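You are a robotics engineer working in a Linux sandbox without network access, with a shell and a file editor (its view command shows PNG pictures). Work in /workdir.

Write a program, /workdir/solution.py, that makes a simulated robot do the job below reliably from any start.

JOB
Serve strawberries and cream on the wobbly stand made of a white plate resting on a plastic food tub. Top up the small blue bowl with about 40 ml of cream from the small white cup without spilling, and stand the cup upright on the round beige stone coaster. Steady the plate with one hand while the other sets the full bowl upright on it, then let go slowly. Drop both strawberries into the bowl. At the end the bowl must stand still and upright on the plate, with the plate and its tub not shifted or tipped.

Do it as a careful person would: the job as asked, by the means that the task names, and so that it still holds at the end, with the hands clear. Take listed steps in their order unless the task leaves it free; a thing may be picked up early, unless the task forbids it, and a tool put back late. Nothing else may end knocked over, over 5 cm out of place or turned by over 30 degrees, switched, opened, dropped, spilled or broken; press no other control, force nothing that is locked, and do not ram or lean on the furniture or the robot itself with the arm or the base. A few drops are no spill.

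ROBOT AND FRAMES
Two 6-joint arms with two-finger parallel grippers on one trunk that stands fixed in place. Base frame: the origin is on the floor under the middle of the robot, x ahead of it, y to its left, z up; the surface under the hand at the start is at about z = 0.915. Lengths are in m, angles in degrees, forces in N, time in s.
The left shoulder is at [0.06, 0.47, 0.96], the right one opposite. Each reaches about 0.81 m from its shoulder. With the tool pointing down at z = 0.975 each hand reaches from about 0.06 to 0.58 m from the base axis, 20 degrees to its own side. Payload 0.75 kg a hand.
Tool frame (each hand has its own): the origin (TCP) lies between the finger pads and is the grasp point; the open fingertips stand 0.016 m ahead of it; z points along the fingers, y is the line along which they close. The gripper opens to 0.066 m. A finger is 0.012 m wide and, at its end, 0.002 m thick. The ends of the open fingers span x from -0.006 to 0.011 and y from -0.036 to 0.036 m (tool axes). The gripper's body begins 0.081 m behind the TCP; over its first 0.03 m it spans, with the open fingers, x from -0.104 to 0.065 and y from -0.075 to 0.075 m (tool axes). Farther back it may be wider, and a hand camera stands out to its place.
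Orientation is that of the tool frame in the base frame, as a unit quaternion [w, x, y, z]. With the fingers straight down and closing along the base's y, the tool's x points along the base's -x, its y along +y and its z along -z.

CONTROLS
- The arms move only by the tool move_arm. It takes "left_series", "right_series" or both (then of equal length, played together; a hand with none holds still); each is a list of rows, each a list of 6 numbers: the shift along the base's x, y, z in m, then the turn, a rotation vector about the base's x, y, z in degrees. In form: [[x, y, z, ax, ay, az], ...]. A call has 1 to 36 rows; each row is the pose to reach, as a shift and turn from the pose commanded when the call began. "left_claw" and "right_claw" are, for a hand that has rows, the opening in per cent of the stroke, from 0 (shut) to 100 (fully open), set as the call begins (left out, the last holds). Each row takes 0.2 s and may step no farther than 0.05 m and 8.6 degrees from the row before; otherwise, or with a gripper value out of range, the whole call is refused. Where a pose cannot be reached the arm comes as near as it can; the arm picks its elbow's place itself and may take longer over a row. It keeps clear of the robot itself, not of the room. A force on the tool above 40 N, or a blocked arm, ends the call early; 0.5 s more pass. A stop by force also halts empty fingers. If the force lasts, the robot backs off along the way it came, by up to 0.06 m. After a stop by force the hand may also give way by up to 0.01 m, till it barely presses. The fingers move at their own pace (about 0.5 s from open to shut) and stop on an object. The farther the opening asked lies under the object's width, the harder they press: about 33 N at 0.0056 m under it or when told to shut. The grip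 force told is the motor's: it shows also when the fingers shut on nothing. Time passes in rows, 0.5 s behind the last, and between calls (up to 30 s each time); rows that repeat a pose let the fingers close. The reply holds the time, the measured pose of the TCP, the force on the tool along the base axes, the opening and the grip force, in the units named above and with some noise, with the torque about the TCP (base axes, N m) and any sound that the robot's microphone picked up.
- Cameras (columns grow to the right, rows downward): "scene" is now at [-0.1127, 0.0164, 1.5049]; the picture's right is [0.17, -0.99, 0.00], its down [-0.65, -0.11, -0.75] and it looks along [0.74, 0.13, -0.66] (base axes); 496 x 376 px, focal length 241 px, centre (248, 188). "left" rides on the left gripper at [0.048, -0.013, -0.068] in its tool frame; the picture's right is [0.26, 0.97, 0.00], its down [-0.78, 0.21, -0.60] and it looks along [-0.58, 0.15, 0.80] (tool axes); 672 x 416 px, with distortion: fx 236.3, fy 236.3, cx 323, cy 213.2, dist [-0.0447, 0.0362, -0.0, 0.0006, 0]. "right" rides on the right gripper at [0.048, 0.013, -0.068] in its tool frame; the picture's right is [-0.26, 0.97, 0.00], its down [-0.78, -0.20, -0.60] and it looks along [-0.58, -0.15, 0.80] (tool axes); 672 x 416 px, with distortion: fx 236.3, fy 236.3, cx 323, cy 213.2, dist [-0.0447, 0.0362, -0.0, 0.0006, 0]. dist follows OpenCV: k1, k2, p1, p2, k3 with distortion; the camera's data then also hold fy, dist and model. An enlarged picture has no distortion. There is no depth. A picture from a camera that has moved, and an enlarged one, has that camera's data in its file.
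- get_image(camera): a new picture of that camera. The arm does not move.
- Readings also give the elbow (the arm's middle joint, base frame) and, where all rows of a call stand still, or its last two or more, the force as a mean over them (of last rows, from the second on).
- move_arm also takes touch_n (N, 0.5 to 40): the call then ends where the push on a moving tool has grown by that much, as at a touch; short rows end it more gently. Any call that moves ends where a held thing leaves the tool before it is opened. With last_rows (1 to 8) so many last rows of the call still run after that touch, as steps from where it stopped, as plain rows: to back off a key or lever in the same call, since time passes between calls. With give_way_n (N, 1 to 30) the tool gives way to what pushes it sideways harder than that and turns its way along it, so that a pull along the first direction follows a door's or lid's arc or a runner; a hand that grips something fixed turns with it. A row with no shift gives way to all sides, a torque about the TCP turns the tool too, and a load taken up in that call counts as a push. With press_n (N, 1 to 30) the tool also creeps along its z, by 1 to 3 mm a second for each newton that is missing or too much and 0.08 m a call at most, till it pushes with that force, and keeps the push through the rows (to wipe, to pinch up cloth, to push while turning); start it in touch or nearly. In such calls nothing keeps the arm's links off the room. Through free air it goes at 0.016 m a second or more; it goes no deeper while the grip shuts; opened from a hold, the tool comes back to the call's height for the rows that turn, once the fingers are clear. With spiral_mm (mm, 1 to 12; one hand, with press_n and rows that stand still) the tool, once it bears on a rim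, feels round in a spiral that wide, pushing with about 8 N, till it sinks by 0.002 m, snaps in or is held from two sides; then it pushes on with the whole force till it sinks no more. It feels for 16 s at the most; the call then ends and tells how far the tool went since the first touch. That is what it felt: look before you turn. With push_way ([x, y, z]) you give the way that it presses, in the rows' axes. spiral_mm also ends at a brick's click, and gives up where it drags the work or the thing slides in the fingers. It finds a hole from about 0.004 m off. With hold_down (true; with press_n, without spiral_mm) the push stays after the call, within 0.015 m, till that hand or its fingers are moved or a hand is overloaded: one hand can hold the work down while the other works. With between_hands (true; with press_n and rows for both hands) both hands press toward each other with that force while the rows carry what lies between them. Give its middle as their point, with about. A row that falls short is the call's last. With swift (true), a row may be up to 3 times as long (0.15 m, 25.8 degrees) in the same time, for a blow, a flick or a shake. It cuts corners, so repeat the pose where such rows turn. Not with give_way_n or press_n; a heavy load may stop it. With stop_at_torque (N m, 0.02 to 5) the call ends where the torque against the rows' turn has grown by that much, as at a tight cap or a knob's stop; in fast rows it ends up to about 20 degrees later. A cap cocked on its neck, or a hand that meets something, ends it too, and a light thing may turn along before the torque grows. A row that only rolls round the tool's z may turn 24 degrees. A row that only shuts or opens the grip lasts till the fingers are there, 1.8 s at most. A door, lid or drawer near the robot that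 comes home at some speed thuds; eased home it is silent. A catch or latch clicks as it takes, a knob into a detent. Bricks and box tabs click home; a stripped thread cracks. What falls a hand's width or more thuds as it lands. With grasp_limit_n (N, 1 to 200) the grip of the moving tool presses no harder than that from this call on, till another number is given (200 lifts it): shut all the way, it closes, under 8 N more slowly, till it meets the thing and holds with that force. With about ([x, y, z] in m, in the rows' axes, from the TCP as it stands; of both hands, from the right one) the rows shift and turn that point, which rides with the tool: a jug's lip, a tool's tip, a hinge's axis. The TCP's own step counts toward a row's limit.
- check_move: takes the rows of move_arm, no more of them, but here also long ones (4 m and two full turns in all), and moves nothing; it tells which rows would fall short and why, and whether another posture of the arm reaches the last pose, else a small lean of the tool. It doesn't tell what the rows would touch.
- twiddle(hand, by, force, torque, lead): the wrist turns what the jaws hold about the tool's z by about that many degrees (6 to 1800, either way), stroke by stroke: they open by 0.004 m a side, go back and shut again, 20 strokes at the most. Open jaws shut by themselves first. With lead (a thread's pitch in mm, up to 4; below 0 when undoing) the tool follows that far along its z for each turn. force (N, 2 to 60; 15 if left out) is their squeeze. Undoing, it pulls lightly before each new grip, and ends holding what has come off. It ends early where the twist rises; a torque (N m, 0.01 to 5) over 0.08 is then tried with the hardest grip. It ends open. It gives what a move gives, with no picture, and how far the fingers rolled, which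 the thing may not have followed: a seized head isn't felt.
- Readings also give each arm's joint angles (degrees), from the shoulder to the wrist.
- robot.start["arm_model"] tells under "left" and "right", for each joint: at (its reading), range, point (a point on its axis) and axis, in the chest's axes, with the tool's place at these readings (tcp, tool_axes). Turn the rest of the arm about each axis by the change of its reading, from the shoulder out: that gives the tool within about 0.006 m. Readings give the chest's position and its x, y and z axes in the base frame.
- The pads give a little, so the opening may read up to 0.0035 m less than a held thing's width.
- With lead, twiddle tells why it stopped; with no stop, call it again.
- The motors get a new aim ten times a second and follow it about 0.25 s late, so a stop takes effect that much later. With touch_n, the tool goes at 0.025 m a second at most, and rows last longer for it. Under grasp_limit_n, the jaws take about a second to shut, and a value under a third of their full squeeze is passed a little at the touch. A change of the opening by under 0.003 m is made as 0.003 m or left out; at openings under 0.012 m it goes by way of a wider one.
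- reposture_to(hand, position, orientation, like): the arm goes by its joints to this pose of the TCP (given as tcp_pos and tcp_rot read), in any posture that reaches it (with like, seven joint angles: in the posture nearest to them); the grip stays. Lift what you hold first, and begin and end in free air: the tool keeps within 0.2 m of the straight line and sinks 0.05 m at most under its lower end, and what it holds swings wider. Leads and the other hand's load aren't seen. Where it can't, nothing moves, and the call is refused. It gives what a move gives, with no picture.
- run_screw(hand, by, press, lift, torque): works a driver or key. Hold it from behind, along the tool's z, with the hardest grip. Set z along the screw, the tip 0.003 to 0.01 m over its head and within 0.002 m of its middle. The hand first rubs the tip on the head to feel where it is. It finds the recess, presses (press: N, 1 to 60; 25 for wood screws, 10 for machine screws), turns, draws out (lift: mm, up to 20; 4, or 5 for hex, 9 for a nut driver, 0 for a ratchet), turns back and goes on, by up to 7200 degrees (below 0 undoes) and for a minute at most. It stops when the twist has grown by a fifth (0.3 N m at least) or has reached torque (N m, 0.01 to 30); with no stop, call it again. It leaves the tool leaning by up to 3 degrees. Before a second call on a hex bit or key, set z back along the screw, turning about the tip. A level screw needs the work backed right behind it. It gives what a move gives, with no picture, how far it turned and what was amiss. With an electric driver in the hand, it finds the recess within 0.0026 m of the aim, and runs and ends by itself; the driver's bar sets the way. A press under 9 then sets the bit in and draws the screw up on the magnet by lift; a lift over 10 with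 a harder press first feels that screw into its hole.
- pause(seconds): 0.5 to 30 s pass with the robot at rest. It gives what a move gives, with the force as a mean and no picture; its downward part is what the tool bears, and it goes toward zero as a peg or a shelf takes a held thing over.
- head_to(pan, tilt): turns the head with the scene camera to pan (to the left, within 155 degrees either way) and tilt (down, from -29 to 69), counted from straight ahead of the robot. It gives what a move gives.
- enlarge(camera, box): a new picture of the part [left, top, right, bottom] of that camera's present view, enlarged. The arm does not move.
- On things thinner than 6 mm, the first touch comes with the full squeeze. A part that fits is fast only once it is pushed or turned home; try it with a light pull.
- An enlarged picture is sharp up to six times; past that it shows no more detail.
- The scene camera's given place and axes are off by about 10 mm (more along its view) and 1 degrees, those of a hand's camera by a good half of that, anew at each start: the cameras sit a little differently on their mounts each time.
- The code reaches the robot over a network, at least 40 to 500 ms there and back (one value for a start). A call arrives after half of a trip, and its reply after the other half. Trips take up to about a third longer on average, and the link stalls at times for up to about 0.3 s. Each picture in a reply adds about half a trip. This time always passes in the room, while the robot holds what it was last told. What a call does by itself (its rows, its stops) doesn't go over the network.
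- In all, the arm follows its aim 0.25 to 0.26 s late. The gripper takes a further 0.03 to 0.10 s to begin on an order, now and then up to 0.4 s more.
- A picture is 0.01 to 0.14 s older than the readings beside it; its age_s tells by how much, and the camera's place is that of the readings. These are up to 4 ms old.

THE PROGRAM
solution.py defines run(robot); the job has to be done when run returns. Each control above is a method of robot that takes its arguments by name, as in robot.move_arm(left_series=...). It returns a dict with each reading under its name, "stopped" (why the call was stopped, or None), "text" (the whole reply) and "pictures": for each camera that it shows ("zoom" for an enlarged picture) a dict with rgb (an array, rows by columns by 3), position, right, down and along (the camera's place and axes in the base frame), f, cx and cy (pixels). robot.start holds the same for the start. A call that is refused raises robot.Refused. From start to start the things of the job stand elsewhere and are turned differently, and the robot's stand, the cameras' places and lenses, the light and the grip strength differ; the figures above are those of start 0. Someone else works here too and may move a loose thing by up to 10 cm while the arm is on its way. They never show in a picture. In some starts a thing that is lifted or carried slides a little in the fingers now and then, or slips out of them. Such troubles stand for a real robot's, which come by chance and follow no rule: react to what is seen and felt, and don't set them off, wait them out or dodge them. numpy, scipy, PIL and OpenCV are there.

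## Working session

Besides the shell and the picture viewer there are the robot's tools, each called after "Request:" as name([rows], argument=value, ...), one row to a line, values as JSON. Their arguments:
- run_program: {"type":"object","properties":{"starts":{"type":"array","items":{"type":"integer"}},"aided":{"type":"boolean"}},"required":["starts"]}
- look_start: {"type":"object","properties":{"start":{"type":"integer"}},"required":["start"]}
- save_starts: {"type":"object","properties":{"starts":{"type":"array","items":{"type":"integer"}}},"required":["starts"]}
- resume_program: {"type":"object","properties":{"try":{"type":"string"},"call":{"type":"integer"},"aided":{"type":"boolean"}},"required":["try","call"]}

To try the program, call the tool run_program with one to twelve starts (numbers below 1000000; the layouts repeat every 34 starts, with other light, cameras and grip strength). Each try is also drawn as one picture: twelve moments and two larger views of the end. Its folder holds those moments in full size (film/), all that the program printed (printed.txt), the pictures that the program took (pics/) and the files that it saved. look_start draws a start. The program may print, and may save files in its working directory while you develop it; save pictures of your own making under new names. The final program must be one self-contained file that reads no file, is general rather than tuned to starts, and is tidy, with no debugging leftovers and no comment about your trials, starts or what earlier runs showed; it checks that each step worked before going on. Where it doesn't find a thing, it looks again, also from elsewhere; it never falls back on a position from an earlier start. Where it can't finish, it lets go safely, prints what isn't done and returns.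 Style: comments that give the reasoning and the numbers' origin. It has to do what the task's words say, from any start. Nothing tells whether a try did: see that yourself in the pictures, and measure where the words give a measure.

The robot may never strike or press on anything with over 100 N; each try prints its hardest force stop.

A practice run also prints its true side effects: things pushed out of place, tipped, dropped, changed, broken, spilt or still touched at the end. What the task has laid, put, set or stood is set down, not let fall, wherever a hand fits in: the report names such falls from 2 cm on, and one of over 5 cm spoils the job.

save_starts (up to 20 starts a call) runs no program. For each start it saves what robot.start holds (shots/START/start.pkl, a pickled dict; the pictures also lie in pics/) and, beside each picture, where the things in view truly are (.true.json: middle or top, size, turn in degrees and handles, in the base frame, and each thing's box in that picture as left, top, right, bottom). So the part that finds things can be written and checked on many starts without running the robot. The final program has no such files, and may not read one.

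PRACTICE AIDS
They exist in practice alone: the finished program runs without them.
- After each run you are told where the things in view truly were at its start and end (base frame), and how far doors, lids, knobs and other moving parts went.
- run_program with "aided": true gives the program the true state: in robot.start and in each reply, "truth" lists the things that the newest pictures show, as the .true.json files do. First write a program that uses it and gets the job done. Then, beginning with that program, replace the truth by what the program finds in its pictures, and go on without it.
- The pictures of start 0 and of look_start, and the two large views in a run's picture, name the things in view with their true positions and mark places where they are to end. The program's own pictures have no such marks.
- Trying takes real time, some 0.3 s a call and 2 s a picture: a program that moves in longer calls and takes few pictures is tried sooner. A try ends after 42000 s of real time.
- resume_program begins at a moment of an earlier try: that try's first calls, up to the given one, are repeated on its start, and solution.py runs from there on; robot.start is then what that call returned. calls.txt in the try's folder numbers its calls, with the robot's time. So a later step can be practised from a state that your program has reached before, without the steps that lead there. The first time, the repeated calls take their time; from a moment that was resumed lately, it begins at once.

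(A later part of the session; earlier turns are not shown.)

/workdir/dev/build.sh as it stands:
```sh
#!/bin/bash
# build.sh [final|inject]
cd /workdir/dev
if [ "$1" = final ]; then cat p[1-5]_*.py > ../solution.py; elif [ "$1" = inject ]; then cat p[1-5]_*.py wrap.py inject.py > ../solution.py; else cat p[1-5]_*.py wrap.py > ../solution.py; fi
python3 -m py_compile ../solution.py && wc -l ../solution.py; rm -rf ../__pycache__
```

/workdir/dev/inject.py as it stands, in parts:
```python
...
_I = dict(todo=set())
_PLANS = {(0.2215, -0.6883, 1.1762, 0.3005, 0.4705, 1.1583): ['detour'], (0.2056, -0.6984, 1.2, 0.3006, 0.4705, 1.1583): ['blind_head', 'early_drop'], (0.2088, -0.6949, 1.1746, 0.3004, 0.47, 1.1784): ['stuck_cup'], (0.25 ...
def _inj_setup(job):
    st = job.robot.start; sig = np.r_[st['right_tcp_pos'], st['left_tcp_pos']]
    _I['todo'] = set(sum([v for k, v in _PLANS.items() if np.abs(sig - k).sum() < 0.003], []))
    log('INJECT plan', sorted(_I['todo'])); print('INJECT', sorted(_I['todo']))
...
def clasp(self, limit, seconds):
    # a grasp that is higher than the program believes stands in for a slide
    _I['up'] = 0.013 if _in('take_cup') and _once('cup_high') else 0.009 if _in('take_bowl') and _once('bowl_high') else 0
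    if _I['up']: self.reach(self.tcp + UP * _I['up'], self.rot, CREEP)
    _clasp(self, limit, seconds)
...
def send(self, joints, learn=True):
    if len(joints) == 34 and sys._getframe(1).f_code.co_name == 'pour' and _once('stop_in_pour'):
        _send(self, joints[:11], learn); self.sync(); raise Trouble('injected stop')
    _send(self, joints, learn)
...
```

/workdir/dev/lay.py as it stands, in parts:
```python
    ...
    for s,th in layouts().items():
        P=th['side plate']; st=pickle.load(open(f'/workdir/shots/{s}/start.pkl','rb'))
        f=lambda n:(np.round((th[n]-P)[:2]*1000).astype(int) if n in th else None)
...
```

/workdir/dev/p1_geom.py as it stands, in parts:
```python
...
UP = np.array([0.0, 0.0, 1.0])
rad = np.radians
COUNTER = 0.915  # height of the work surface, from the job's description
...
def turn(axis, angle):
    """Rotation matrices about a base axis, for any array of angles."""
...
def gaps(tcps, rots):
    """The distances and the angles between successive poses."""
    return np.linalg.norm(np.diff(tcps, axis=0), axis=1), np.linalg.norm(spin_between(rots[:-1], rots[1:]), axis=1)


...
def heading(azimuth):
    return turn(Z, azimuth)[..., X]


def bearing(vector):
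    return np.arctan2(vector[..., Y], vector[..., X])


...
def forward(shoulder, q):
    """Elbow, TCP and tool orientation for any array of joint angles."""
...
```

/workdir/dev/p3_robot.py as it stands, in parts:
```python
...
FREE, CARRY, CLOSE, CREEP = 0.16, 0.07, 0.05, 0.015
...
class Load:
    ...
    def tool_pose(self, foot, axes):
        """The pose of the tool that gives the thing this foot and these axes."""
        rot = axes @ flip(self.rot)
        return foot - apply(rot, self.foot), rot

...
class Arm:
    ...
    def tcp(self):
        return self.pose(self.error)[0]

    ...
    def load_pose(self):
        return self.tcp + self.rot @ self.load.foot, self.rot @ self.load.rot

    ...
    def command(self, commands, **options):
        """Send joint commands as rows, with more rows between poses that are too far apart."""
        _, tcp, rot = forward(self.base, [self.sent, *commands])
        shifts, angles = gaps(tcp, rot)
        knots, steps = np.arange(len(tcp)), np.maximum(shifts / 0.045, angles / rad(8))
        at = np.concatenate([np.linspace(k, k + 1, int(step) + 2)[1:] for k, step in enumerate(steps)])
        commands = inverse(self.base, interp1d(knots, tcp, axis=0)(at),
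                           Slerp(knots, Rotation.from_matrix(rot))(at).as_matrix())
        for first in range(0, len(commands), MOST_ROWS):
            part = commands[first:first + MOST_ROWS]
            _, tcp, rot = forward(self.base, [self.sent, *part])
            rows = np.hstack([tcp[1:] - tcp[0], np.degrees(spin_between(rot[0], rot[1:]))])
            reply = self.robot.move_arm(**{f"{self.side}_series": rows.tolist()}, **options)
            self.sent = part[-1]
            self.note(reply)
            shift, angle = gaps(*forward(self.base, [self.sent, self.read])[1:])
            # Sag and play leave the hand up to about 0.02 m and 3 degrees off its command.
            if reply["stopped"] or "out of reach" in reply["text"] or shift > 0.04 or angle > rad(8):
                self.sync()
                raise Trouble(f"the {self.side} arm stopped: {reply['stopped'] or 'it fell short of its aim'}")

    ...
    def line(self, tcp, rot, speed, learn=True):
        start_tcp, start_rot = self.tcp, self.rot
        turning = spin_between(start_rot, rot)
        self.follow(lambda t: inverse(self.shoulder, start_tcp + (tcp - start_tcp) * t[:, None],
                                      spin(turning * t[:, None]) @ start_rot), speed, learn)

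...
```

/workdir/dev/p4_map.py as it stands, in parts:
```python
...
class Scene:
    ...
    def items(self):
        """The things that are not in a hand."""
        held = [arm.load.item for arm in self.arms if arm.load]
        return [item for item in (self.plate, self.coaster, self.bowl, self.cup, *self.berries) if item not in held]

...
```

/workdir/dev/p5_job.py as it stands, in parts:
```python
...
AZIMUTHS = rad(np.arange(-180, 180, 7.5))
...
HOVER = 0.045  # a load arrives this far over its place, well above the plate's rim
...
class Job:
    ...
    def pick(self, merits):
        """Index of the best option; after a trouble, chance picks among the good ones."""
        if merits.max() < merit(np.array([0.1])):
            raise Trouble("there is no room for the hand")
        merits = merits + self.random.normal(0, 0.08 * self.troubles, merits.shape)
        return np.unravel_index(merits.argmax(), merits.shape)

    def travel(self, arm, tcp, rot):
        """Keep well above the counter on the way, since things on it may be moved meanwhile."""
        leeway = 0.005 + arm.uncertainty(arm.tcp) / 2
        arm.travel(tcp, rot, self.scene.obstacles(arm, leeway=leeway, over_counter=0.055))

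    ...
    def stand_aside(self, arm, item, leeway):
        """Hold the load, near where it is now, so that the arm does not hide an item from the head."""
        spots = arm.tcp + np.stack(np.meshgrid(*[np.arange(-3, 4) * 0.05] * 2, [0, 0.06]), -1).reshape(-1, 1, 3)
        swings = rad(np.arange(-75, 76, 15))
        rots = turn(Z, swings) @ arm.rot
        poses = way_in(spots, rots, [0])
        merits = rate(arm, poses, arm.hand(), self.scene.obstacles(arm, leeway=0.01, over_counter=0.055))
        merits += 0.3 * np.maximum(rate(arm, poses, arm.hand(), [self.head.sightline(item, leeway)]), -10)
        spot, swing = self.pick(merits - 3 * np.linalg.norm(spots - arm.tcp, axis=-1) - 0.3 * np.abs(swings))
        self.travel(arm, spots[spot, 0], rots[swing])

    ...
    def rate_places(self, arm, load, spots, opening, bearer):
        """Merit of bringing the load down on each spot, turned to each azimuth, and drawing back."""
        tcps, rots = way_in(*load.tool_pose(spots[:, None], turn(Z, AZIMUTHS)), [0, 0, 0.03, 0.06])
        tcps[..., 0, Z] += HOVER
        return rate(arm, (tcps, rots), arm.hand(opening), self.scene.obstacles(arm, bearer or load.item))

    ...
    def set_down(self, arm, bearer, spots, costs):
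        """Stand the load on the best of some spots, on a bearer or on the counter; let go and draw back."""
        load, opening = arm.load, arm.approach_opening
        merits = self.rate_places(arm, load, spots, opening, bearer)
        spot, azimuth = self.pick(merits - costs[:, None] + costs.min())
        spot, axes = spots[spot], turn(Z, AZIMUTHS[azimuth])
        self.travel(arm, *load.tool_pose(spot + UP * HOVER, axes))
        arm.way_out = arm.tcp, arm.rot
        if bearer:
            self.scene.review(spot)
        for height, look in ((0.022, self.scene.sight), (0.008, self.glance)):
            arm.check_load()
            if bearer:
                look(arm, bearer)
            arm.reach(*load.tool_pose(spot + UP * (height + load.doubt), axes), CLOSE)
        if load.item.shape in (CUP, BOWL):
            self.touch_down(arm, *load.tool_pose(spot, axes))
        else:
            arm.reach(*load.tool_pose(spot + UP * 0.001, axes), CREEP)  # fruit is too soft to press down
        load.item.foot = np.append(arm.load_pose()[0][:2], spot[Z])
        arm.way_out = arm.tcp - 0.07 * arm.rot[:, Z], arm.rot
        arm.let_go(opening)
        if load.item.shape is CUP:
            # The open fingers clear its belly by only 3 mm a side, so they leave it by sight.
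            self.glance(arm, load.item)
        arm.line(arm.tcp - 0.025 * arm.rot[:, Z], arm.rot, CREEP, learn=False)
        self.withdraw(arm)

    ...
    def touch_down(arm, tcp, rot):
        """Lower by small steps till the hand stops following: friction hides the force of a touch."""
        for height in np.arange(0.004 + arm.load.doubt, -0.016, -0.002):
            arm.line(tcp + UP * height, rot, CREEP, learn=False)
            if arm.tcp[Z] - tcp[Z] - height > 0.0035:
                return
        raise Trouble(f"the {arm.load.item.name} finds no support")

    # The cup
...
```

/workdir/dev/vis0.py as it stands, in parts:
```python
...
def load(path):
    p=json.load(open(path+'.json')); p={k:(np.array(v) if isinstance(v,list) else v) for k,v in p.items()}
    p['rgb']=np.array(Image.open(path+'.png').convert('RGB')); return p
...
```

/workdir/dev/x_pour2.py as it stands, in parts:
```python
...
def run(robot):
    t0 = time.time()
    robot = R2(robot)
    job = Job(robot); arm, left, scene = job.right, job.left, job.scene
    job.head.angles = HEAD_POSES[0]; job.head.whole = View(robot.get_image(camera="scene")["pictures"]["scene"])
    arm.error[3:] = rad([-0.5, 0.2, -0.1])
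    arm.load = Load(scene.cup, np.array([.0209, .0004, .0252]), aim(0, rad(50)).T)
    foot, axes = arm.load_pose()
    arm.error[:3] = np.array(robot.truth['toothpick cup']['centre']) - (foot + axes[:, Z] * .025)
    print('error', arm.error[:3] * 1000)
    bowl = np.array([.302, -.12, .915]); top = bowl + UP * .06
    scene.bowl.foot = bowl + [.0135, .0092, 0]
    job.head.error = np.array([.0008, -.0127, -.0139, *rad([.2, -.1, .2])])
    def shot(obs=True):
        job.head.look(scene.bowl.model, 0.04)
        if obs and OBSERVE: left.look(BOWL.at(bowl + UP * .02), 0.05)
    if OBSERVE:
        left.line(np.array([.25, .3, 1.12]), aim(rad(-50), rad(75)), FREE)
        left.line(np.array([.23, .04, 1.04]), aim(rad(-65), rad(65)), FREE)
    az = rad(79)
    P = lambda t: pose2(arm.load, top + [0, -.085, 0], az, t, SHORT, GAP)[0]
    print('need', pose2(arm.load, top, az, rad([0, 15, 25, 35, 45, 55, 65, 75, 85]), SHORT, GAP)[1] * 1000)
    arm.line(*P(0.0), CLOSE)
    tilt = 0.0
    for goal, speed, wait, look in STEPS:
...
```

```bash
cd /workdir && mkdir -p dev/old/c16 && cp dev/p[1-5]_*.py dev/old/c16/ && python3 - <<'EOF'
import re
def sub(path, old, new):
    s = open(path).read(); assert s.count(old) == 1, (path, old, s.count(old)); open(path, 'w').write(s.replace(old, new))
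sub('dev/p3_robot.py', '''            shift, angle = gaps(*forward(self.base, [self.sent, self.read])[1:])
            # Sag and play leave the hand up to about 0.02 m and 3 degrees off its command.
            if reply["stopped"] or "out of reach" in reply["text"] or shift > 0.04 or angle > rad(8):
''', '''            turned_off = gaps(*forward(self.base, [self.sent, self.read])[1:])[1]
            # Sag and play leave the hand only a few degrees off its command.
            if reply["stopped"] or "out of reach" in reply["text"] or turned_off > rad(12):
''')
sub('dev/p5_job.py', '''        """Lower by small steps till the hand stops following: friction hides the force of a touch."""
        for height in np.arange(0.004 + arm.load.doubt, -0.016, -0.002):
            arm.line(tcp + UP * height, rot, CREEP, learn=False)
            if arm.tcp[Z] - tcp[Z] - height > 0.0035:
                return
''', '''        """Lower by small steps till the hand stops following: friction hides the force of a touch."""
        for height in np.arange(0.004 + arm.load.doubt, -0.016, -0.002):
            arm.line(tcp + UP * height, rot, CREEP, learn=False)
            # Friction alone can hold the hand back by 4 mm, so a touch that comes early must be plainer.
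            if arm.tcp[Z] - tcp[Z] - height > (0.0035 if height < 0.001 else 0.0065):
                return
''')
sub('dev/p5_job.py', '''        merits = self.rate_places(arm, load, spots, opening, bearer)
        spot, azimuth = self.pick(merits - costs[:, None] + costs.min())
        spot, axes = spots[spot], turn(Z, AZIMUTHS[azimuth])
        self.travel(arm, *load.tool_pose(spot + UP * HOVER, axes))
        arm.way_out = arm.tcp, arm.rot
''', '''        foot, axes = arm.load_pose()
        swings = np.abs(bearing(heading(AZIMUTHS - bearing(axes[:, X]))))
        merits = self.rate_places(arm, load, spots, opening, bearer) - costs[:, None] + costs.min()
        spot, azimuth = self.pick(merits if load.firm else merits - 2 * swings)  # a loose load is swung least
        spot, axes = spots[spot], turn(Z, AZIMUTHS[azimuth])
        hover = load.tool_pose(spot + UP * HOVER, axes)
        if np.linalg.norm(foot - spot) > HOVER + 0.015 or swings[azimuth] > rad(12):
            self.travel(arm, *hover)
        arm.way_out = hover
''')
sub('dev/p5_job.py', '''        spots = arm.tcp + np.stack(np.meshgrid(*[np.arange(-3, 4) * 0.05] * 2, [0, 0.06]), -1).reshape(-1, 1, 3)
''', '''        lifts = COUNTER + np.array([0.09, 0.15, 0.21]) - arm.load_pose()[0][Z]
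        spots = arm.tcp + np.stack(np.meshgrid(*[np.arange(-3, 4) * 0.05] * 2, lifts), -1).reshape(-1, 1, 3)
''')
EOF
grep -n "stand_aside" -A8 runs/022_start6/log.txt | cut -c1-200 | head -30; grep -n "stand_aside" -B3 -A3 runs/019_start*/log.txt | grep -E "line r|travel" | cut -c1-160 | head -30
```

```text
89:[  88.7 c63] == stand_aside right bowl  (real 348)
90-[  88.7 c63]     pick merit -0.33
91-[  92.2 c64]       truth toothpick cup [ 426. -375. 1092.] tilt 1
92-[  92.2 c64]     travel r to [ 450.7 -364.8 1099.4] [-23.  50.] q [ 30. -12. 105. -34.  66.  61.] miss [-0.3 -0.1 -0.6] learnt [[0.1, -0.1], [-0.0, -0.1]]
93-[  92.2 c64] == read_level bowl  (real 359)
94-[  92.2 c65]       truth toothpick cup [ 426. -375. 1093.] tilt 1
95-[  92.2 c65]   f029 portrait_bowl sup 0.90 seen 1.00 exp 1.00 score 0.33/0.33 chi 0 d [ 0.2 -0.2 -0.7] 
96-[  92.2 c65]     look_into bowl 0.03654075827193766
97-[  92.2 c65]     LEVEL bowl 36.54
runs/019_start15/log.txt-72-[ 105.8 c60]     line r to [ 296.7 -225.1 1039.5] [45. 42.] miss [-0.2 -0.2  0.3] [ 0.1  0.1 -0.1]
runs/019_start15/log.txt-75-[ 109.7 c61]     travel r to [ 296.4 -275.3 1099.8] [45. 42.] q [ 35. -38. 128.  10.  43. -15.] miss [-0.8 -0.2 -1.3] learnt [[0.2, 
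runs/019_start18/log.txt-75-[  96.0 c60]     line r to [ 390.5 -291.8 1041.3] [-9. 47.] miss [-1.1  1.1  0.7] [0.5 0.2 0.3]
runs/019_start18/log.txt-79-[ 102.1 c61]     travel r to [ 539.4 -240.7 1102. ] [-9. 47.] q [ 39.  11.  78. -34.  63.  57.] miss [ 0.7 -0.3 -0.4] learnt [[0.1, 
runs/019_start18/log.txt-111-[ 130.1 c79]     line r to [ 389.8 -294.8 1042.8] [-2. 46.] miss [ 0.1 -0.1 -0.3] [ 0.1  0.1 -0.3]
runs/019_start18/log.txt-115-[ 136.2 c80]     travel r to [ 539.9 -244.9 1102.5] [-2. 47.] q [ 37.   9.  81. -31.  58.  49.] miss [ 0.7  0.3 -0.1] learnt [[-0.0
runs/019_start18/log.txt-146-[ 171.4 c99]     line r to [ 391.  -302.8 1042.8] [-2. 46.] miss [0.3 0.3 0.9] [ 0.2  0.2 -0.4]
runs/019_start18/log.txt-149-[ 176.9 c100]     travel r to [ 491.2 -202.4 1103.7] [-2. 47.] q [ 46.   7.  84. -35.  62.  58.] miss [-1.3 -0.7 -0.5] learnt [[0.1
runs/019_start19/log.txt-78-[ 110.9 c66]     line r to [ 360.8 -135.6 1039.4] [30. 38.] miss [0.1 0.3 0.6] [ 0.3  0.3 -0.3]
runs/019_start19/log.txt-81-[ 114.5 c67]     travel r to [ 360.9 -185.2 1100. ] [30. 39.] q [ 52. -19. 117. -30.  37.  38.] miss [-1.  -0.3 -0.6] learnt [[0.0, 
runs/019_start22/log.txt-114-[ 104.6 c64]     line r to [ 442.2 -282.6 1040.7] [52. 42.] miss [ 0.7 -0.3  1.2] [-0.1 -0.6  0.2]
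runs/019_start22/log.txt-117-[ 109.1 c65]     travel r to [ 492.9 -232.9 1101.9] [52. 42.] q [ 20.   0.  95.  33.  47. -47.] miss [-0.   0.2 -0.7] learnt [[0.1,
runs/019_start23/log.txt-73-[  89.2 c60]     line r to [ 410.6 -305.6 1038.1] [-10.  46.] miss [-0.3 -0.4 -0.8] [ 0.1  0.2 -0.1]
runs/019_start23/log.txt-76-[  93.2 c61]     travel r to [ 460.3 -256.  1097.3] [-10.  46.] q [ 44.  -1.  95. -39.  63.  65.] miss [ 0.4 -0.4  0.3] learnt [[0.2
runs/019_start26/log.txt-75-[ 100.5 c62]     line r to [ 404.4 -227.3 1041.5] [15. 42.] miss [-0.8  1.1 -1.9] [ 0.1  0.2 -0. ]
runs/019_start26/log.txt-78-[ 105.4 c63]     travel r to [ 353.6 -326.2 1039.6] [15. 42.] q [ 31. -33. 136. -23.  32.  31.] miss [-0.3 -0.8 -0.1] learnt [[0.2, 
runs/019_start28/log.txt-72-[  96.5 c59]     line r to [ 396.9 -313.6 1040.4] [38. 46.] miss [ 0.2 -1.6 -0.9] [-0.4  0.2 -0.2]
runs/019_start28/log.txt-75-[ 100.3 c60]     travel r to [ 397.1 -365.2 1099.5] [38. 47.] q [  6. -24. 116.  27.  52. -41.] miss [-0.3  0.3  0.6] learnt [[0.1, 
runs/019_start29/log.txt-82-[ 103.8 c69]     line r to [ 408.6 -141.9 1039.6] [-7. 42.] miss [-0.8 -0.3 -0.2] [0.4 0.1 0.1]
runs/019_start29/log.txt-85-[ 109.2 c70]     travel r to [ 507.7 -142.2 1099.5] [-7. 42.] q [ 50.  18.  71. -42.  67.  65.] miss [-0.4 -0.4  0.7] learnt [[-0.1,
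runs/019_start31/log.txt-73-[  96.9 c61]     line r to [ 339.8 -213.6 1039. ] [28. 47.] miss [-1.   0.6  1.2] [ 0.  -0.1  0.3]
runs/019_start31/log.txt-76-[ 100.9 c62]     travel r to [ 288.8 -263.  1100.3] [28. 47.] q [ 56. -36. 124. -23.  55.  36.] miss [-0.2  0.1 -0.8] learnt [[0.1, 
runs/019_start32/log.txt-77-[  99.1 c65]     line r to [ 368.4 -117.8 1039.6] [33. 39.] miss [-0.8  0.3  0.5] [ 0.  -0.3  0.2]
runs/019_start32/log.txt-80-[ 102.7 c66]     travel r to [ 417.5 -117.5 1100.1] [33. 39.] q [ 49.  -5. 102. -22.  35.  28.] miss [-1.5  0.2 -2. ] learnt [[0.2, 
runs/019_start34/log.txt-73-[  95.1 c61]     line r to [ 428.6 -194.7 1038.5] [-2. 38.] miss [0.2 0.4 1. ] [0.3 0.1 0.1]
runs/019_start34/log.txt-76-[ 100.1 c62]     travel r to [ 478.8 -144.3 1099.5] [-2. 38.] q [ 52.   9.  85. -48.  60.  71.] miss [-0.6 -1.  -1.7] learnt [[-0.1,
runs/019_start35/log.txt-79-[ 116.3 c66]     line r to [ 306.2 -167.6 1019.4] [65. 53.] miss [ 0.5 -0.5  0.2] [ 0.2 -0.2 -0.3]
runs/019_start35/log.txt-80-[ 122.2 c68]     line r to [ 308.7 -162.5 1038.3] [66. 34.] miss [0.2 0.3 0.7] [ 0.1 -0.1  0.2]
runs/019_start35/log.txt-83-[ 126.1 c69]     travel r to [ 358.8 -112.2 1099. ] [67. 34.] q [ 43. -11. 113.  40.  31. -51.] miss [-0.7 -0.1 -1.5] learnt [[0.2, 
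```

```bash
cd /workdir && cat dev/p2_vision.py
```

```text
# ------------------------------------------------------------------ vision

# Colour measures, as weights on the logarithms of red, green and blue. Their
# steps across an edge do not depend on exposure or colour cast.
LIGHT = (0.33, 0.34, 0.33)
DARK = (-0.2, -0.2, -0.2)
WHITE = (-0.4, 0, 1)
COOL = (-1, 0, 1)
TEAL = (-1, 0.5, 0.5)
RED = (0.6, -0.3, -0.3)
BEIGE = (-0.6, 2.4, -1.4)
ANY = (0, 0, 0)  # stands for a change of any kind, where the background is unknown


class View:
    """An undistorted picture and the place of its camera."""

    def __init__(self, picture):
        self.rgb = picture["rgb"]
        self.logs = np.log(cv2.GaussianBlur(self.rgb.astype(np.float32), (0, 0), 0.8) + 12)
        self.eye = np.array(picture["position"], float)
        self.axes = Rotation.from_matrix([picture[k] for k in ("right", "down", "along")]).as_matrix()
        self.focal = picture["f"]
        self.centre = np.array([picture["cx"], picture["cy"]]) - 0.5
        self.size = np.array(self.rgb.shape[1::-1])
        self.covered = np.zeros(self.rgb.shape[:2], np.uint8)  # where the robot is in the way

    def placed(self, eye, axes):
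        view = copy.copy(self)
        view.eye, view.axes = eye, axes
        return view

    def moved(self, change, pivot):
        """The camera shifted by change[:3] and turned by change[3:] about the pivot."""
        rot = spin(change[3:])
        return self.placed(pivot + change[:3] + rot @ (self.eye - pivot), self.axes @ rot.T)

    def depth(self, points):
        return (points - self.eye) @ self.axes[Z]

    def project(self, points):
        local = (points - self.eye) @ self.axes.T
        return local[..., :2] / np.maximum(local[..., 2:], 1e-3) * self.focal + self.centre

    def shows(self, pixels):
        inside = np.all((pixels > 2) & (pixels < self.size - 3), -1)
        return inside & (sample(self.covered, pixels) == 0)

    def cover(self, points, border):
        """Mark the hull of these points, and a border round it, as hidden."""
        points = points[self.depth(points) > 0.005]
        if len(points) > 2:
            hull = cv2.convexHull(np.clip(self.project(points), -2e4, 2e4).astype(np.int32))
            width = 2 * border * self.focal / np.median(self.depth(points))
            cv2.fillConvexPoly(self.covered, hull, 1)
            cv2.polylines(self.covered, [hull], True, 1, int(np.clip(width, 1, 100)))

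    def cover_balls(self, centres, radii):
        depths = self.depth(centres)
        for pixel, depth, radius in zip(self.project(centres), depths, radii):
            if depth > 0.1:
                cv2.circle(self.covered, tuple(int(v) for v in pixel), int(radius * self.focal / depth), 1, -1)


def sample(image, pixels):
    """The image's values at any array of pixel places."""
    places = np.clip(pixels, -1, 1e4).astype(np.float32).reshape(len(pixels), -1, 2)
    values = cv2.remap(image, places, None, cv2.INTER_LINEAR, borderMode=cv2.BORDER_REPLICATE)
    return values.reshape(pixels.shape[:-1] + image.shape[2:])


# An edge is (colour measure, points, tangents, outward directions); the
# measure is higher on its inner side. A model is a function that gives the
# edges which show from an eye's place.

def segment(colour, start, end, outward, count):
    start, end = np.array(start, float), np.array(end, float)
    return (colour, np.linspace(start, end, count), np.tile(end - start, (count, 1)), np.tile(outward, (count, 1)))


def arc(colour, radius, height, angles, inward=False):
    out = heading(angles)
    return colour, out * radius + UP * height, heading(angles + np.pi / 2), -out if inward else out


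ROUGH = 0.00025  # how far a true outline strays from its model, unless a shape says more


class Round:
    """An upright round thing, given by (radius, height) pairs from its foot up."""

    def __init__(self, name, profile, colour, rim=None, glazed=False, rough=ROUGH):
        self.name, self.profile, self.colour, self.rough = name, np.array(profile), colour, rough
        self.rim = rim  # inner radius of a rim that shows as a light ring
        self.glazed = glazed
        self.radius = self.profile[:, 0].max()
        self.top_radius, self.height = profile[-1]
        self.size = np.hypot(self.radius, self.height / 2)

    def edges(self, eye, spacing=None):
        """The outline: it runs where faces toward the eye meet faces away from it."""
        count = int(2 * np.pi * self.radius / spacing) if spacing else 96
        angles = bearing(eye) + 2 * np.pi * np.arange(count) / count
        if self.glazed and eye[Z] - self.height > np.tan(rad(60)) * (apart(eye, 0) - self.top_radius):
            # From so steeply above, the wall mirrors what is around it, and only the rim shows.
            return [arc(self.colour, self.top_radius, self.height, angles)]
        facing = np.full(count, eye[Z] < 0)
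        edges = []
        for (r0, z0), (r1, z1) in zip(self.profile[:-1], self.profile[1:]):
            flare = (r1 - r0) / (z1 - z0)
            limit = (r0 + flare * (eye[Z] - z0)) / max(apart(eye, 0), 1e-6)
            below, facing = facing, np.cos(angles - bearing(eye)) > limit
            if abs(limit) < 1:
                steps = max(1, int((z1 - z0) * count / (2 * np.pi * self.radius)))
                ends = [np.array([r0, 0, z0]) + np.array([r1 - r0, 0, z1 - z0]) * f
                        for f in (0.45 / steps, 1 - 0.5 / steps)]
                for rot in turn(Z, bearing(eye) + np.array([-1, 1]) * np.arccos(limit)):
                    edges.append(segment(self.colour, rot @ ends[0], rot @ ends[1], rot @ [1, 0, -flare], steps))
            edges.append(self.crease(r0, z0, angles[facing != below], eye))
        from_above = eye[Z] > self.height
        if self.rim and eye[Z] > self.height + 0.15 * apart(eye, 0):
            edges.append(arc(LIGHT, self.top_radius, self.height, angles))
            edges.append(arc(LIGHT, self.rim, self.height, angles, inward=True))
        else:
            edges.append(self.crease(self.top_radius, self.height, angles[facing != from_above], eye))
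        return edges

    def crease(self, radius, height, angles, eye):
        colour, points, tangents, _ = arc(self.colour, radius, height, angles)
        return colour, points, tangents, points - UP * self.height / 2

    def at(self, foot, rot=np.eye(3)):
        return lambda eye: [(colour, foot + points @ rot.T, tangents @ rot.T, outward @ rot.T)
                            for colour, points, tangents, outward in self.edges((eye - foot) @ rot)]

    def surface(self, foot, rot=np.eye(3)):
        rings = [arc(None, r, z, np.arange(24) * np.pi / 12)[1] for r, z in self.profile]
        return foot + np.concatenate(rings) @ rot.T


# The things' shapes, measured by fitting these outlines to close pictures.
CUP = Round("cup", [(0.022, 0), (0.030, 0.020), (0.028, 0.050)], COOL, rim=0.0248)
BOWL = Round("bowl", [(0.0357, 0), (0.0437, 0.060)], TEAL, glazed=True, rough=0.00035)
COASTER = Round("coaster", [(0.049, 0.006), (0.049, 0.007)], BEIGE, rough=0.0004)
PLATE = Round("plate", [(0.092, 0.0165), (0.092, 0.0195)], WHITE, rough=0.00035)
BERRY = Round("strawberry", [(0.010, 0), (0.0162, 0.006), (0.0155, 0.017), (0.0035, 0.036)], RED, rough=0.0009)
# One that has slipped from the fingers may lie any way round, so it counts as a rough ball.
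FALLEN_BERRY = Round("strawberry", [(0.007, 0), (0.0155, 0.008), (0.0155, 0.020), (0.007, 0.029)], RED, rough=0.0017)
TUB_HEIGHT = 0.063  # with its lid; the plate's foot is this far above the counter
TUB_RADIUS = 0.082  # to the lid's corners
PLATE_FLOOR = 0.0065  # above the plate's foot
FLANGE_SLOPE = rad(13.5)
BOWL_FLARE = np.arctan2(BOWL.top_radius - BOWL.profile[0, 0], BOWL.height)
BOWL_WALL = 0.002
# The vessels' hollows, as (radius, height) pairs.
BOWL_INSIDE = BOWL.profile - [BOWL_WALL, 0]
CUP_INSIDE = np.array([(0.020, 0.003), (0.0268, 0.020), (CUP.rim, CUP.height)])


def inner_radius(inside, height):
    return np.interp(height, inside[:, 1], inside[:, 0])


def volume(inside, low, high):
    return np.pi * np.mean(inner_radius(inside, np.linspace(low, high, 50)) ** 2) * (high - low)


def television_edges(corner):
    """Left and lower edge of the screen; corner is on the counter below them."""
    return lambda eye: [
        segment(DARK, corner + [0.012, 0, 0.07], corner + [0.012, 0, 0.2], [0, 1, 0], 25),
        segment(DARK, corner + [-0.012, -0.004, 0.04], corner + [-0.012, -0.2, 0.04], -UP, 25)]


def television_blocks(corner, leeway):
    """Screen, power button, the bulge on its back and its left foot, measured in pictures."""
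    return [block(corner, [-0.014, -0.58, 0.04], [0.014, 0.003, 0.362], 0.028 + leeway),
            block(corner, [-0.008, 0, 0.08], [0.008, 0.012, 0.1], 0.028 + leeway),
            block(corner, [-0.047, -0.50, 0.055], [0, -0.08, 0.228], 0.028 + leeway),
            block(corner, [-0.097, -0.04, 0], [0.097, -0.008, 0.016], 0.015 + leeway),
            block(corner, [-0.055, -0.05, 0], [0.055, -0.02, 0.045], 0.015 + leeway)]


def finger_corners(sign, opening):
    """Corners of a finger's end, and the directions of its long edges."""
    y = sign * opening / 2
    return (np.array([0.0083, y, TIP]), np.array([-0.0014, y, TIP]),
            np.array([0.214, sign * 0.42, -1]), np.array([-0.34, sign * 0.09, -1]))


def finger_edges(opening):
    edges = []
    for sign in (-1, 1):
        near, far, outer, inner = finger_corners(sign, opening)
        back = near + [0, sign * 0.002, 0]
        edges += [segment(DARK, back + 0.002 * outer, back + 0.014 * outer, [1, 0.3 * sign, 0.5], 10),
                  segment(DARK, 0.85 * near + 0.15 * far, 0.15 * near + 0.85 * far, [0, -sign, 0], 8),
                  segment(DARK, far + 0.002 * inner, far + 0.014 * inner, [0, -sign, 0], 10)]
    return lambda eye: edges


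def finger_hull(sign, opening):
    near, far, outer, inner = finger_corners(sign, opening)
    inner_face = [1, 0, 1]
    return np.array([near, far, near + [0, sign * 0.002, 0], near + 0.05 * outer, far + 0.07 * inner,
                     near + 0.05 * outer * inner_face, far + 0.07 * inner * inner_face])


def trace(view, model):
    """The model's points that show: colours, places, pixels and outward normals."""
    edges = model(view.eye)
    colours = np.concatenate([np.tile(edge[0], (len(edge[1]), 1)) for edge in edges])
    points, tangents, outward = (np.concatenate([edge[k] for edge in edges]) for k in (1, 2, 3))
    pixels = view.project(points)
    along = view.project(points + 1e-4 * tangents) - pixels
    normals = along[:, ::-1] * [1, -1] / (np.linalg.norm(along, axis=1, keepdims=True) + 1e-12)
    normals *= np.sign(np.sum(normals * (view.project(points + 1e-4 * outward) - pixels), 1))[:, None]
    ahead = view.depth(points) > 0.02
    return colours[ahead], points[ahead], pixels[ahead], normals[ahead]


def step(colours, inner, outer):
    """How far each point's own colour measure falls from inner to outer; points run along the first axis."""
    fall = inner - outer
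    return np.where(colours.any(1)[:, None], np.einsum("pc,pkc->pk", colours, fall),
                    np.sqrt(np.mean(fall ** 2, -1)))


def match_outline(view, colours, pixels, normals, reach, gap):
    """Where the outline, shifted up to reach and scaled a little, has most contrast."""
    steps = np.arange(-int(reach / gap) - 1, int(reach / gap) + 2) * gap
    shifts = np.stack(np.meshgrid(steps, steps), -1).reshape(-1, 2)
    shifts = shifts[np.linalg.norm(shifts, axis=1) <= reach + gap / 2]
    some = slice(None, None, 1 + len(pixels) // 110)
    middle = pixels.mean(0)
    best = (-np.inf, pixels)
    for scale in 1.035 ** np.array([0, -1, 1, -2, 2, -3, 3, -4, 4]):
        scaled = middle + (pixels - middle) * scale
        spots, across = scaled[some, None] + shifts, gap * normals[some, None]
        inner, outer, beyond = (sample(view.logs, spots + k * across) for k in (-1, 1, 2))
        # The step must last beyond the edge: a thin line is no outline.
        contrast = np.minimum(step(colours[some], inner, outer), step(colours[some], inner, beyond))
        score = (np.clip(contrast, -0.1, 0.2) * view.shows(spots)).mean(0)
        if score.max() > best[0]:
            best = (score.max(), scaled + shifts[score.argmax()])
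    return best[1]


def nearest_edges(view, colours, pixels, normals, reach, per_mm):
    """Distance along each normal to a falling edge, and its height; that is 0 where there is none."""
    line = int(3 + 1.6 * per_mm)  # half the width, in samples, of the painted line on the plate's rim
    offsets = np.arange(-int(2 * reach) - 3 - 2 * line, int(2 * reach) + 4 + 2 * line) / 2
    spots = pixels[:, None] + normals[:, None] * offsets[:, None]
    along = normals[:, None, ::-1] * [1, -1]
    profile = sum(sample(view.logs, spots + k * along) for k in (-1, 0, 1)) / 3
    on_plate = np.all(colours == WHITE)
    if on_plate:
        profile = ndimage.grey_closing(profile, (1, 2 * line + 1, 1))
    profile = profile[:, 2 * line:-2 * line]
    fall = step(colours, profile[:, :-4], profile[:, 4:])
    before, here, after = fall[:, :-2], fall[:, 1:-1], fall[:, 2:]
    offsets = offsets[2 * line + 3:-2 * line - 3]
    peaks = (here >= before) & (here > after) & (here > (0.04 if on_plate else 0.015))
    # Strength counts, but a faint edge close by beats a strong one far off.
    score = peaks * np.sqrt(np.clip(here, 0, 0.3)) * np.exp(-0.8 * (offsets / reach) ** 2)
    pick = np.arange(len(pixels)), score.argmax(1)
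    a, b, c = before[pick], here[pick], after[pick]
    distance = offsets[pick[1]] + 0.25 * (a - c) / np.minimum(a - 2 * b + c, -1e-9) * peaks[pick]
    return distance, b * peaks[pick] * view.shows(pixels + normals * distance[:, None])


class Fit:
    """Fits a camera's place to a model's edges: one step of a Kalman filter.

    view_of maps a parameter vector to a placed view; mean and cov are what was
    known of it before. The outline is sought within `search` pixels, `tries` times.
    Afterwards `seen` is the share of the outline that shows, and `expected` the share
    that was to show; `support` is the share of the seen points that lie on an edge;
    `score` also weighs how strong these edges are; `surprise` is the squared
    distance from the prior, in standard deviations.
    """

    def __init__(self, view_of, model, mean, cov, search, rough=ROUGH, tries=1):
        self.view_of, self.model, self.prior, self.prior_info = view_of, model, mean, np.linalg.inv(cov)
        self.mean, self.cov = mean, cov
        self.support = self.seen = self.expected = self.score = self.score_unmoved = self.surprise = 0.0
        view = view_of(mean)
        _, points, pixels, _ = trace(view, model)
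        if len(points) < 12:
            return
        self.seen = self.expected = view.shows(pixels).mean()
        self.per_mm = 1e-3 * view.focal / np.median(view.depth(points))
        self.noise = max(0.6, 1000 * rough * self.per_mm)  # in pixels
        self.fine = 2.4 * self.noise
        gap = max(1.3 * self.per_mm, self.fine)
        self.settle(mean, 1.5 * self.fine)
        self.score_unmoved = self.score
        # A search only shifts and scales the outline; places drawn from the prior give it other shapes.
        draws = np.random.default_rng(0).multivariate_normal(mean, cov, tries - 1)
        for start in [mean, *draws]:
            self.search(start, search, max(gap, search / 20))
            self.search(self.mean, 4 * gap, gap)
            if self.support > 0.85:
                break

    def search(self, mean, reach, gap):
        view = self.view_of(mean)
        colours, points, pixels, normals = trace(view, self.model)
        if len(points) >= 12:
            targets = match_outline(view, colours, pixels, normals, reach, gap)
            shown = view.shows(targets)
            self.settle(self.solve(mean, points[shown], targets[shown], normals[shown], 2 * gap)[0], 3 * gap)

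    def settle(self, mean, first_reach):
        """Draw the outline to ever nearer edges; keep the result if it is the best so far."""
        for reach in np.geomspace(first_reach, self.fine, 6):
            view = self.view_of(mean)
            colours, points, pixels, normals = trace(view, self.model)
            if len(points) < 12:
                return
            distance, height = nearest_edges(view, colours, pixels, normals, reach, self.per_mm)
            found = height > 0
            if found.sum() < 10:
                return
            mean, cov = self.solve(mean, points[found], (pixels + normals * distance[:, None])[found],
                                   normals[found], reach / 3)
        shown = view.shows(pixels)
        height = height * shown * (np.abs(distance) < 0.7 * self.fine)
        score = np.sqrt(np.minimum(height, 0.15)).mean()
        surprise = (mean - self.prior) @ self.prior_info @ (mean - self.prior)
        if score > self.score and surprise < 30:  # far beyond chance for the five things that an outline tells
            self.mean, self.cov, self.score, self.surprise = mean, cov, score, surprise
            self.seen, self.support = shown.mean(), np.count_nonzero(height) / max(shown.sum(), 1)

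    def solve(self, mean, points, targets, normals, tolerance):
        def misses(x):
            return np.sum((self.view_of(x).project(points) - targets) * normals, 1)

        for _ in range(3):
            miss = misses(mean)
            slope = np.stack([(misses(mean + 1e-6 * e) - miss) / 1e-6 for e in np.eye(len(mean))], 1)
            # Neighbouring points err alike, so only every fourth counts as news.
            weight = 0.25 / self.noise ** 2 / (1 + (miss / tolerance) ** 2)
            cov = np.linalg.inv(self.prior_info + slope.T @ (slope * weight[:, None]))
            mean = mean - cov @ (self.prior_info @ (mean - self.prior) + slope.T @ (weight * miss))
        return mean, cov

    def holds(self, support, seen=0.35):
        return self.support >= support and self.seen >= seen


def spread(*sigmas):
    return np.diag(np.square(sigmas))


def fit_standing(view, model, search, rough=ROUGH):
    """The fit of a thing that stands upright at a known height; it gives the thing's shift."""
    return Fit(lambda x: view.placed(view.eye - x, view.axes), model, np.zeros(3), spread(0.03, 0.03, 0.002),
               search, rough)


def cream_level(view, foot, inside):
    """Height of the cream's edge on a vessel's far wall, or None where that is hidden.

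    The cream is lighter than either vessel's wall. The median along the wall
    is not misled by drops that cling to it.
    """
    rim_radius, rim_height = inside[-1]
    heights = np.arange(0.005, rim_height - 0.003, 0.00025)
    angles = bearing(foot - view.eye) + rad(np.linspace(-45, 45, 31))
    wall = foot + heading(angles)[:, None] * inner_radius(inside, heights)[:, None] + UP * heights[:, None]
    at_rim = wall + (view.eye - wall) * ((rim_height - heights) / (view.eye[Z] - foot[Z] - heights))[:, None]
    pixels = view.project(wall)
    shown = view.shows(pixels) & (apart(at_rim, foot) < rim_radius - 0.001)
    light = np.ma.masked_array(sample(view.logs, pixels) @ LIGHT, ~shown)
    fall = light[:, :-8] - light[:, 8:]
    fall = np.ma.median(fall, 0).filled(0) * (fall.count(0) >= 10)
    near = slice(max(fall.argmax() - 8, 0), fall.argmax() + 9)
    if fall.max() < 0.05 or not fall[near].all():
        return None
    return np.average(heights[4:-4][near], weights=np.maximum(fall[near] - fall.max() / 3, 0))


def count_berries(view, bowl_foot):
    """How many strawberries show through the bowl's mouth, on a grid of millimetres across it."""
    steps = np.arange(-45, 46) / 1000
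    mouth = bowl_foot + np.stack(np.meshgrid(steps, steps, BOWL.height), -1)[:, :, 0]
    pixels = view.project(mouth)
    inside = view.shows(pixels) & (apart(mouth, bowl_foot) < BOWL.top_radius - 2 * BOWL_WALL)
    if not inside.any():
        return 0
    light, cool = (sample(view.logs, pixels) @ colour for colour in (LIGHT, COOL))
    cream = inside & (light >= np.percentile(light[inside], 75))
    red = inside & (cool < np.median(cool[cream]) - 0.4)
    blobs = cv2.connectedComponentsWithStats(red.astype(np.uint8))[2][1:]
    # Behind the near wall, one still shows over 100 square millimetres; two that touch are longer than one.
    return sum(1 + (max(width, height) > 45) for _, _, width, height, area in blobs if area > 60)


def band(values, low, high, soft):
    return np.clip((values - low) / soft + 0.5, 0, 1) * np.clip((high - values) / soft + 0.5, 0, 1)


def counter_grid(height, step):
    """Places on the part of the counter that the arms can reach."""
    x, y = np.meshgrid(np.arange(0.24, 0.86, step), np.arange(-0.66, 0.66, step), indexing="ij")
    return np.stack([x, y, np.full_like(x, height)], -1)


def likeness(view, thing):
    """How much each pixel looks like the thing, from 0 to 1.

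    Colours are taken against the counter's own, which removes exposure and
    colour cast. The bands enclose what the things showed in varied light.
    """
    pixels = view.project(counter_grid(COUNTER, 0.02).reshape(-1, 3))
    logs = sample(view.logs, pixels)[view.shows(pixels)]
    logs = logs[logs.mean(1) > np.median(logs.mean(1)) - 0.3]
    red, green, blue = np.moveaxis(view.logs - np.median(logs, 0), -1, 0)
    light, warm, yellow = (red + green + blue) / 3, red - blue, green - (red + blue) / 2
    if thing is PLATE:
        return band(light, 0.08, 9, 0.1) * band(warm, -9, -0.16, 0.1)
    if thing is CUP:
        return band(light, -0.45, 9, 0.2) * band(warm, -0.5, -0.12, 0.08)
    if thing is BOWL:
        return band(light, -1.3, 0, 0.2) * band(warm, -9, -0.35, 0.15) * band(yellow, 0.04, 9, 0.04)
    if thing is COASTER:
        return band(light, -0.3, 9, 0.2) * band(warm, -0.12, 0.45, 0.08) * band(yellow, 0.028, 9, 0.03)
    if thing in (BERRY, FALLEN_BERRY):
        return band(warm, 0.5, 9, 0.3) * band(light, -1.2, 9, 0.2)
    return band(light, -9, -1.1, 0.4)  # the television


def peaks(grid, score, least, separation, count):
    found = []
    score = score.copy()
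    while len(found) < count and score.max() > least:
        found.append(grid.reshape(-1, 3)[score.argmax()])
        score[apart(grid, found[-1]) < separation] = -1
    return found


def candidates(view, thing, height):
    """Likely feet of the thing: its colour inside its outline, and not around it."""
    like = cv2.GaussianBlur(likeness(view, thing).astype(np.float32), (0, 0), 0.7)
    feet = counter_grid(height, 0.008)
    eye = view.eye - feet.mean((0, 1))
    edges = thing.edges(np.array([apart(eye, 0), 0, eye[Z]]), thing.radius / 4)
    outline = np.concatenate([edge[1] for edge in (edges[:-1] if thing.rim else edges)])
    middle = UP * thing.profile[:, 1].mean()
    to_eye = flip(turn(Z, bearing(view.eye - feet)))

    def share(scale):
        pixels = view.project(feet[..., None, :] + (middle + (outline - middle) * scale) @ to_eye)
        return (sample(like, pixels) * view.shows(pixels)).mean(-1)

    border = 0.008 / thing.radius
    # Nothing red lies close to a strawberry, whereas the corner of a red mat has red beside it.
    strictness = 4 if thing.colour is RED else 1
    score = (share(1 - min(border, 0.35)) + share(0.6)) / 2 - strictness * share(1 + 1.4 * border)
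    return peaks(feet, score, 0.15, 0.035, 4)


def television_corner(view):
    """The screen's lower left corner: dark right of and above it, light around it."""
    like = likeness(view, None).astype(np.float32)
    corners = counter_grid(COUNTER, 0.006)
    score = 1.0
    for _, points, _, outward in television_edges(np.zeros(3))(view.eye):
        inner, outer = (sample(like, view.project(corners[..., None, :] + (points + k * outward)[::2]))
                        for k in (-0.012, 0.012))
        score = score * np.maximum(inner - outer, 0).mean(-1)
    found = peaks(corners, score, 0.2, 0.05, 1)
    return found[0] if found else None
```

```bash
cd /workdir && ls shots | tr '\n' ' ' && python3 - <<'EOF'
import pickle, numpy as np, re
plans = {5: ['stuck_cup'], 3: ['swivel_bowl'], 12: ['stuck_bowl'], 7: ['cup_high'], 8: ['bowl_high'], 9: ['stop_in_pour']}
d = {}
for s, p in plans.items():
    st = pickle.load(open(f'shots/{s}/start.pkl', 'rb'))
    d[tuple(float(x) for x in np.r_[st['right_tcp_pos'], st['left_tcp_pos']])] = p
src = open('dev/inject.py').read()
src = re.sub(r'_PLANS = .*', '_PLANS = ' + repr(d), src)
open('dev/inject.py', 'w').write(src)
print(d)
EOF
dev/build.sh inject
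```

```text
0 10 11 12 13 14 15 16 17 18 19 2 22 23 25 26 28 29 3 30 31 32 33 34 35 4 5 6 7 8 9 {(0.2088, -0.6949, 1.1746, 0.3004, 0.47, 1.1784): ['stuck_cup'], (0.2462, -0.66, 1.1833, 0.2647, 0.1201, 1.1815): ['swivel_bowl'], (0.2528, -0.6589, 1.175, 0.3011, 0.4704, 1.1783): ['stuck_bowl'], (0.2883, -0.2065, 1.1824, 0.301, 0.4705, 1.1787): ['cup_high'], (0.2701, -0.2288, 1.1825, 0.3006, 0.4706, 1.1775): ['bowl_high'], (0.2842, -0.2116, 1.1826, 0.3002, 0.4699, 1.1787): ['stop_in_pour']}
2180 ../solution.py
```

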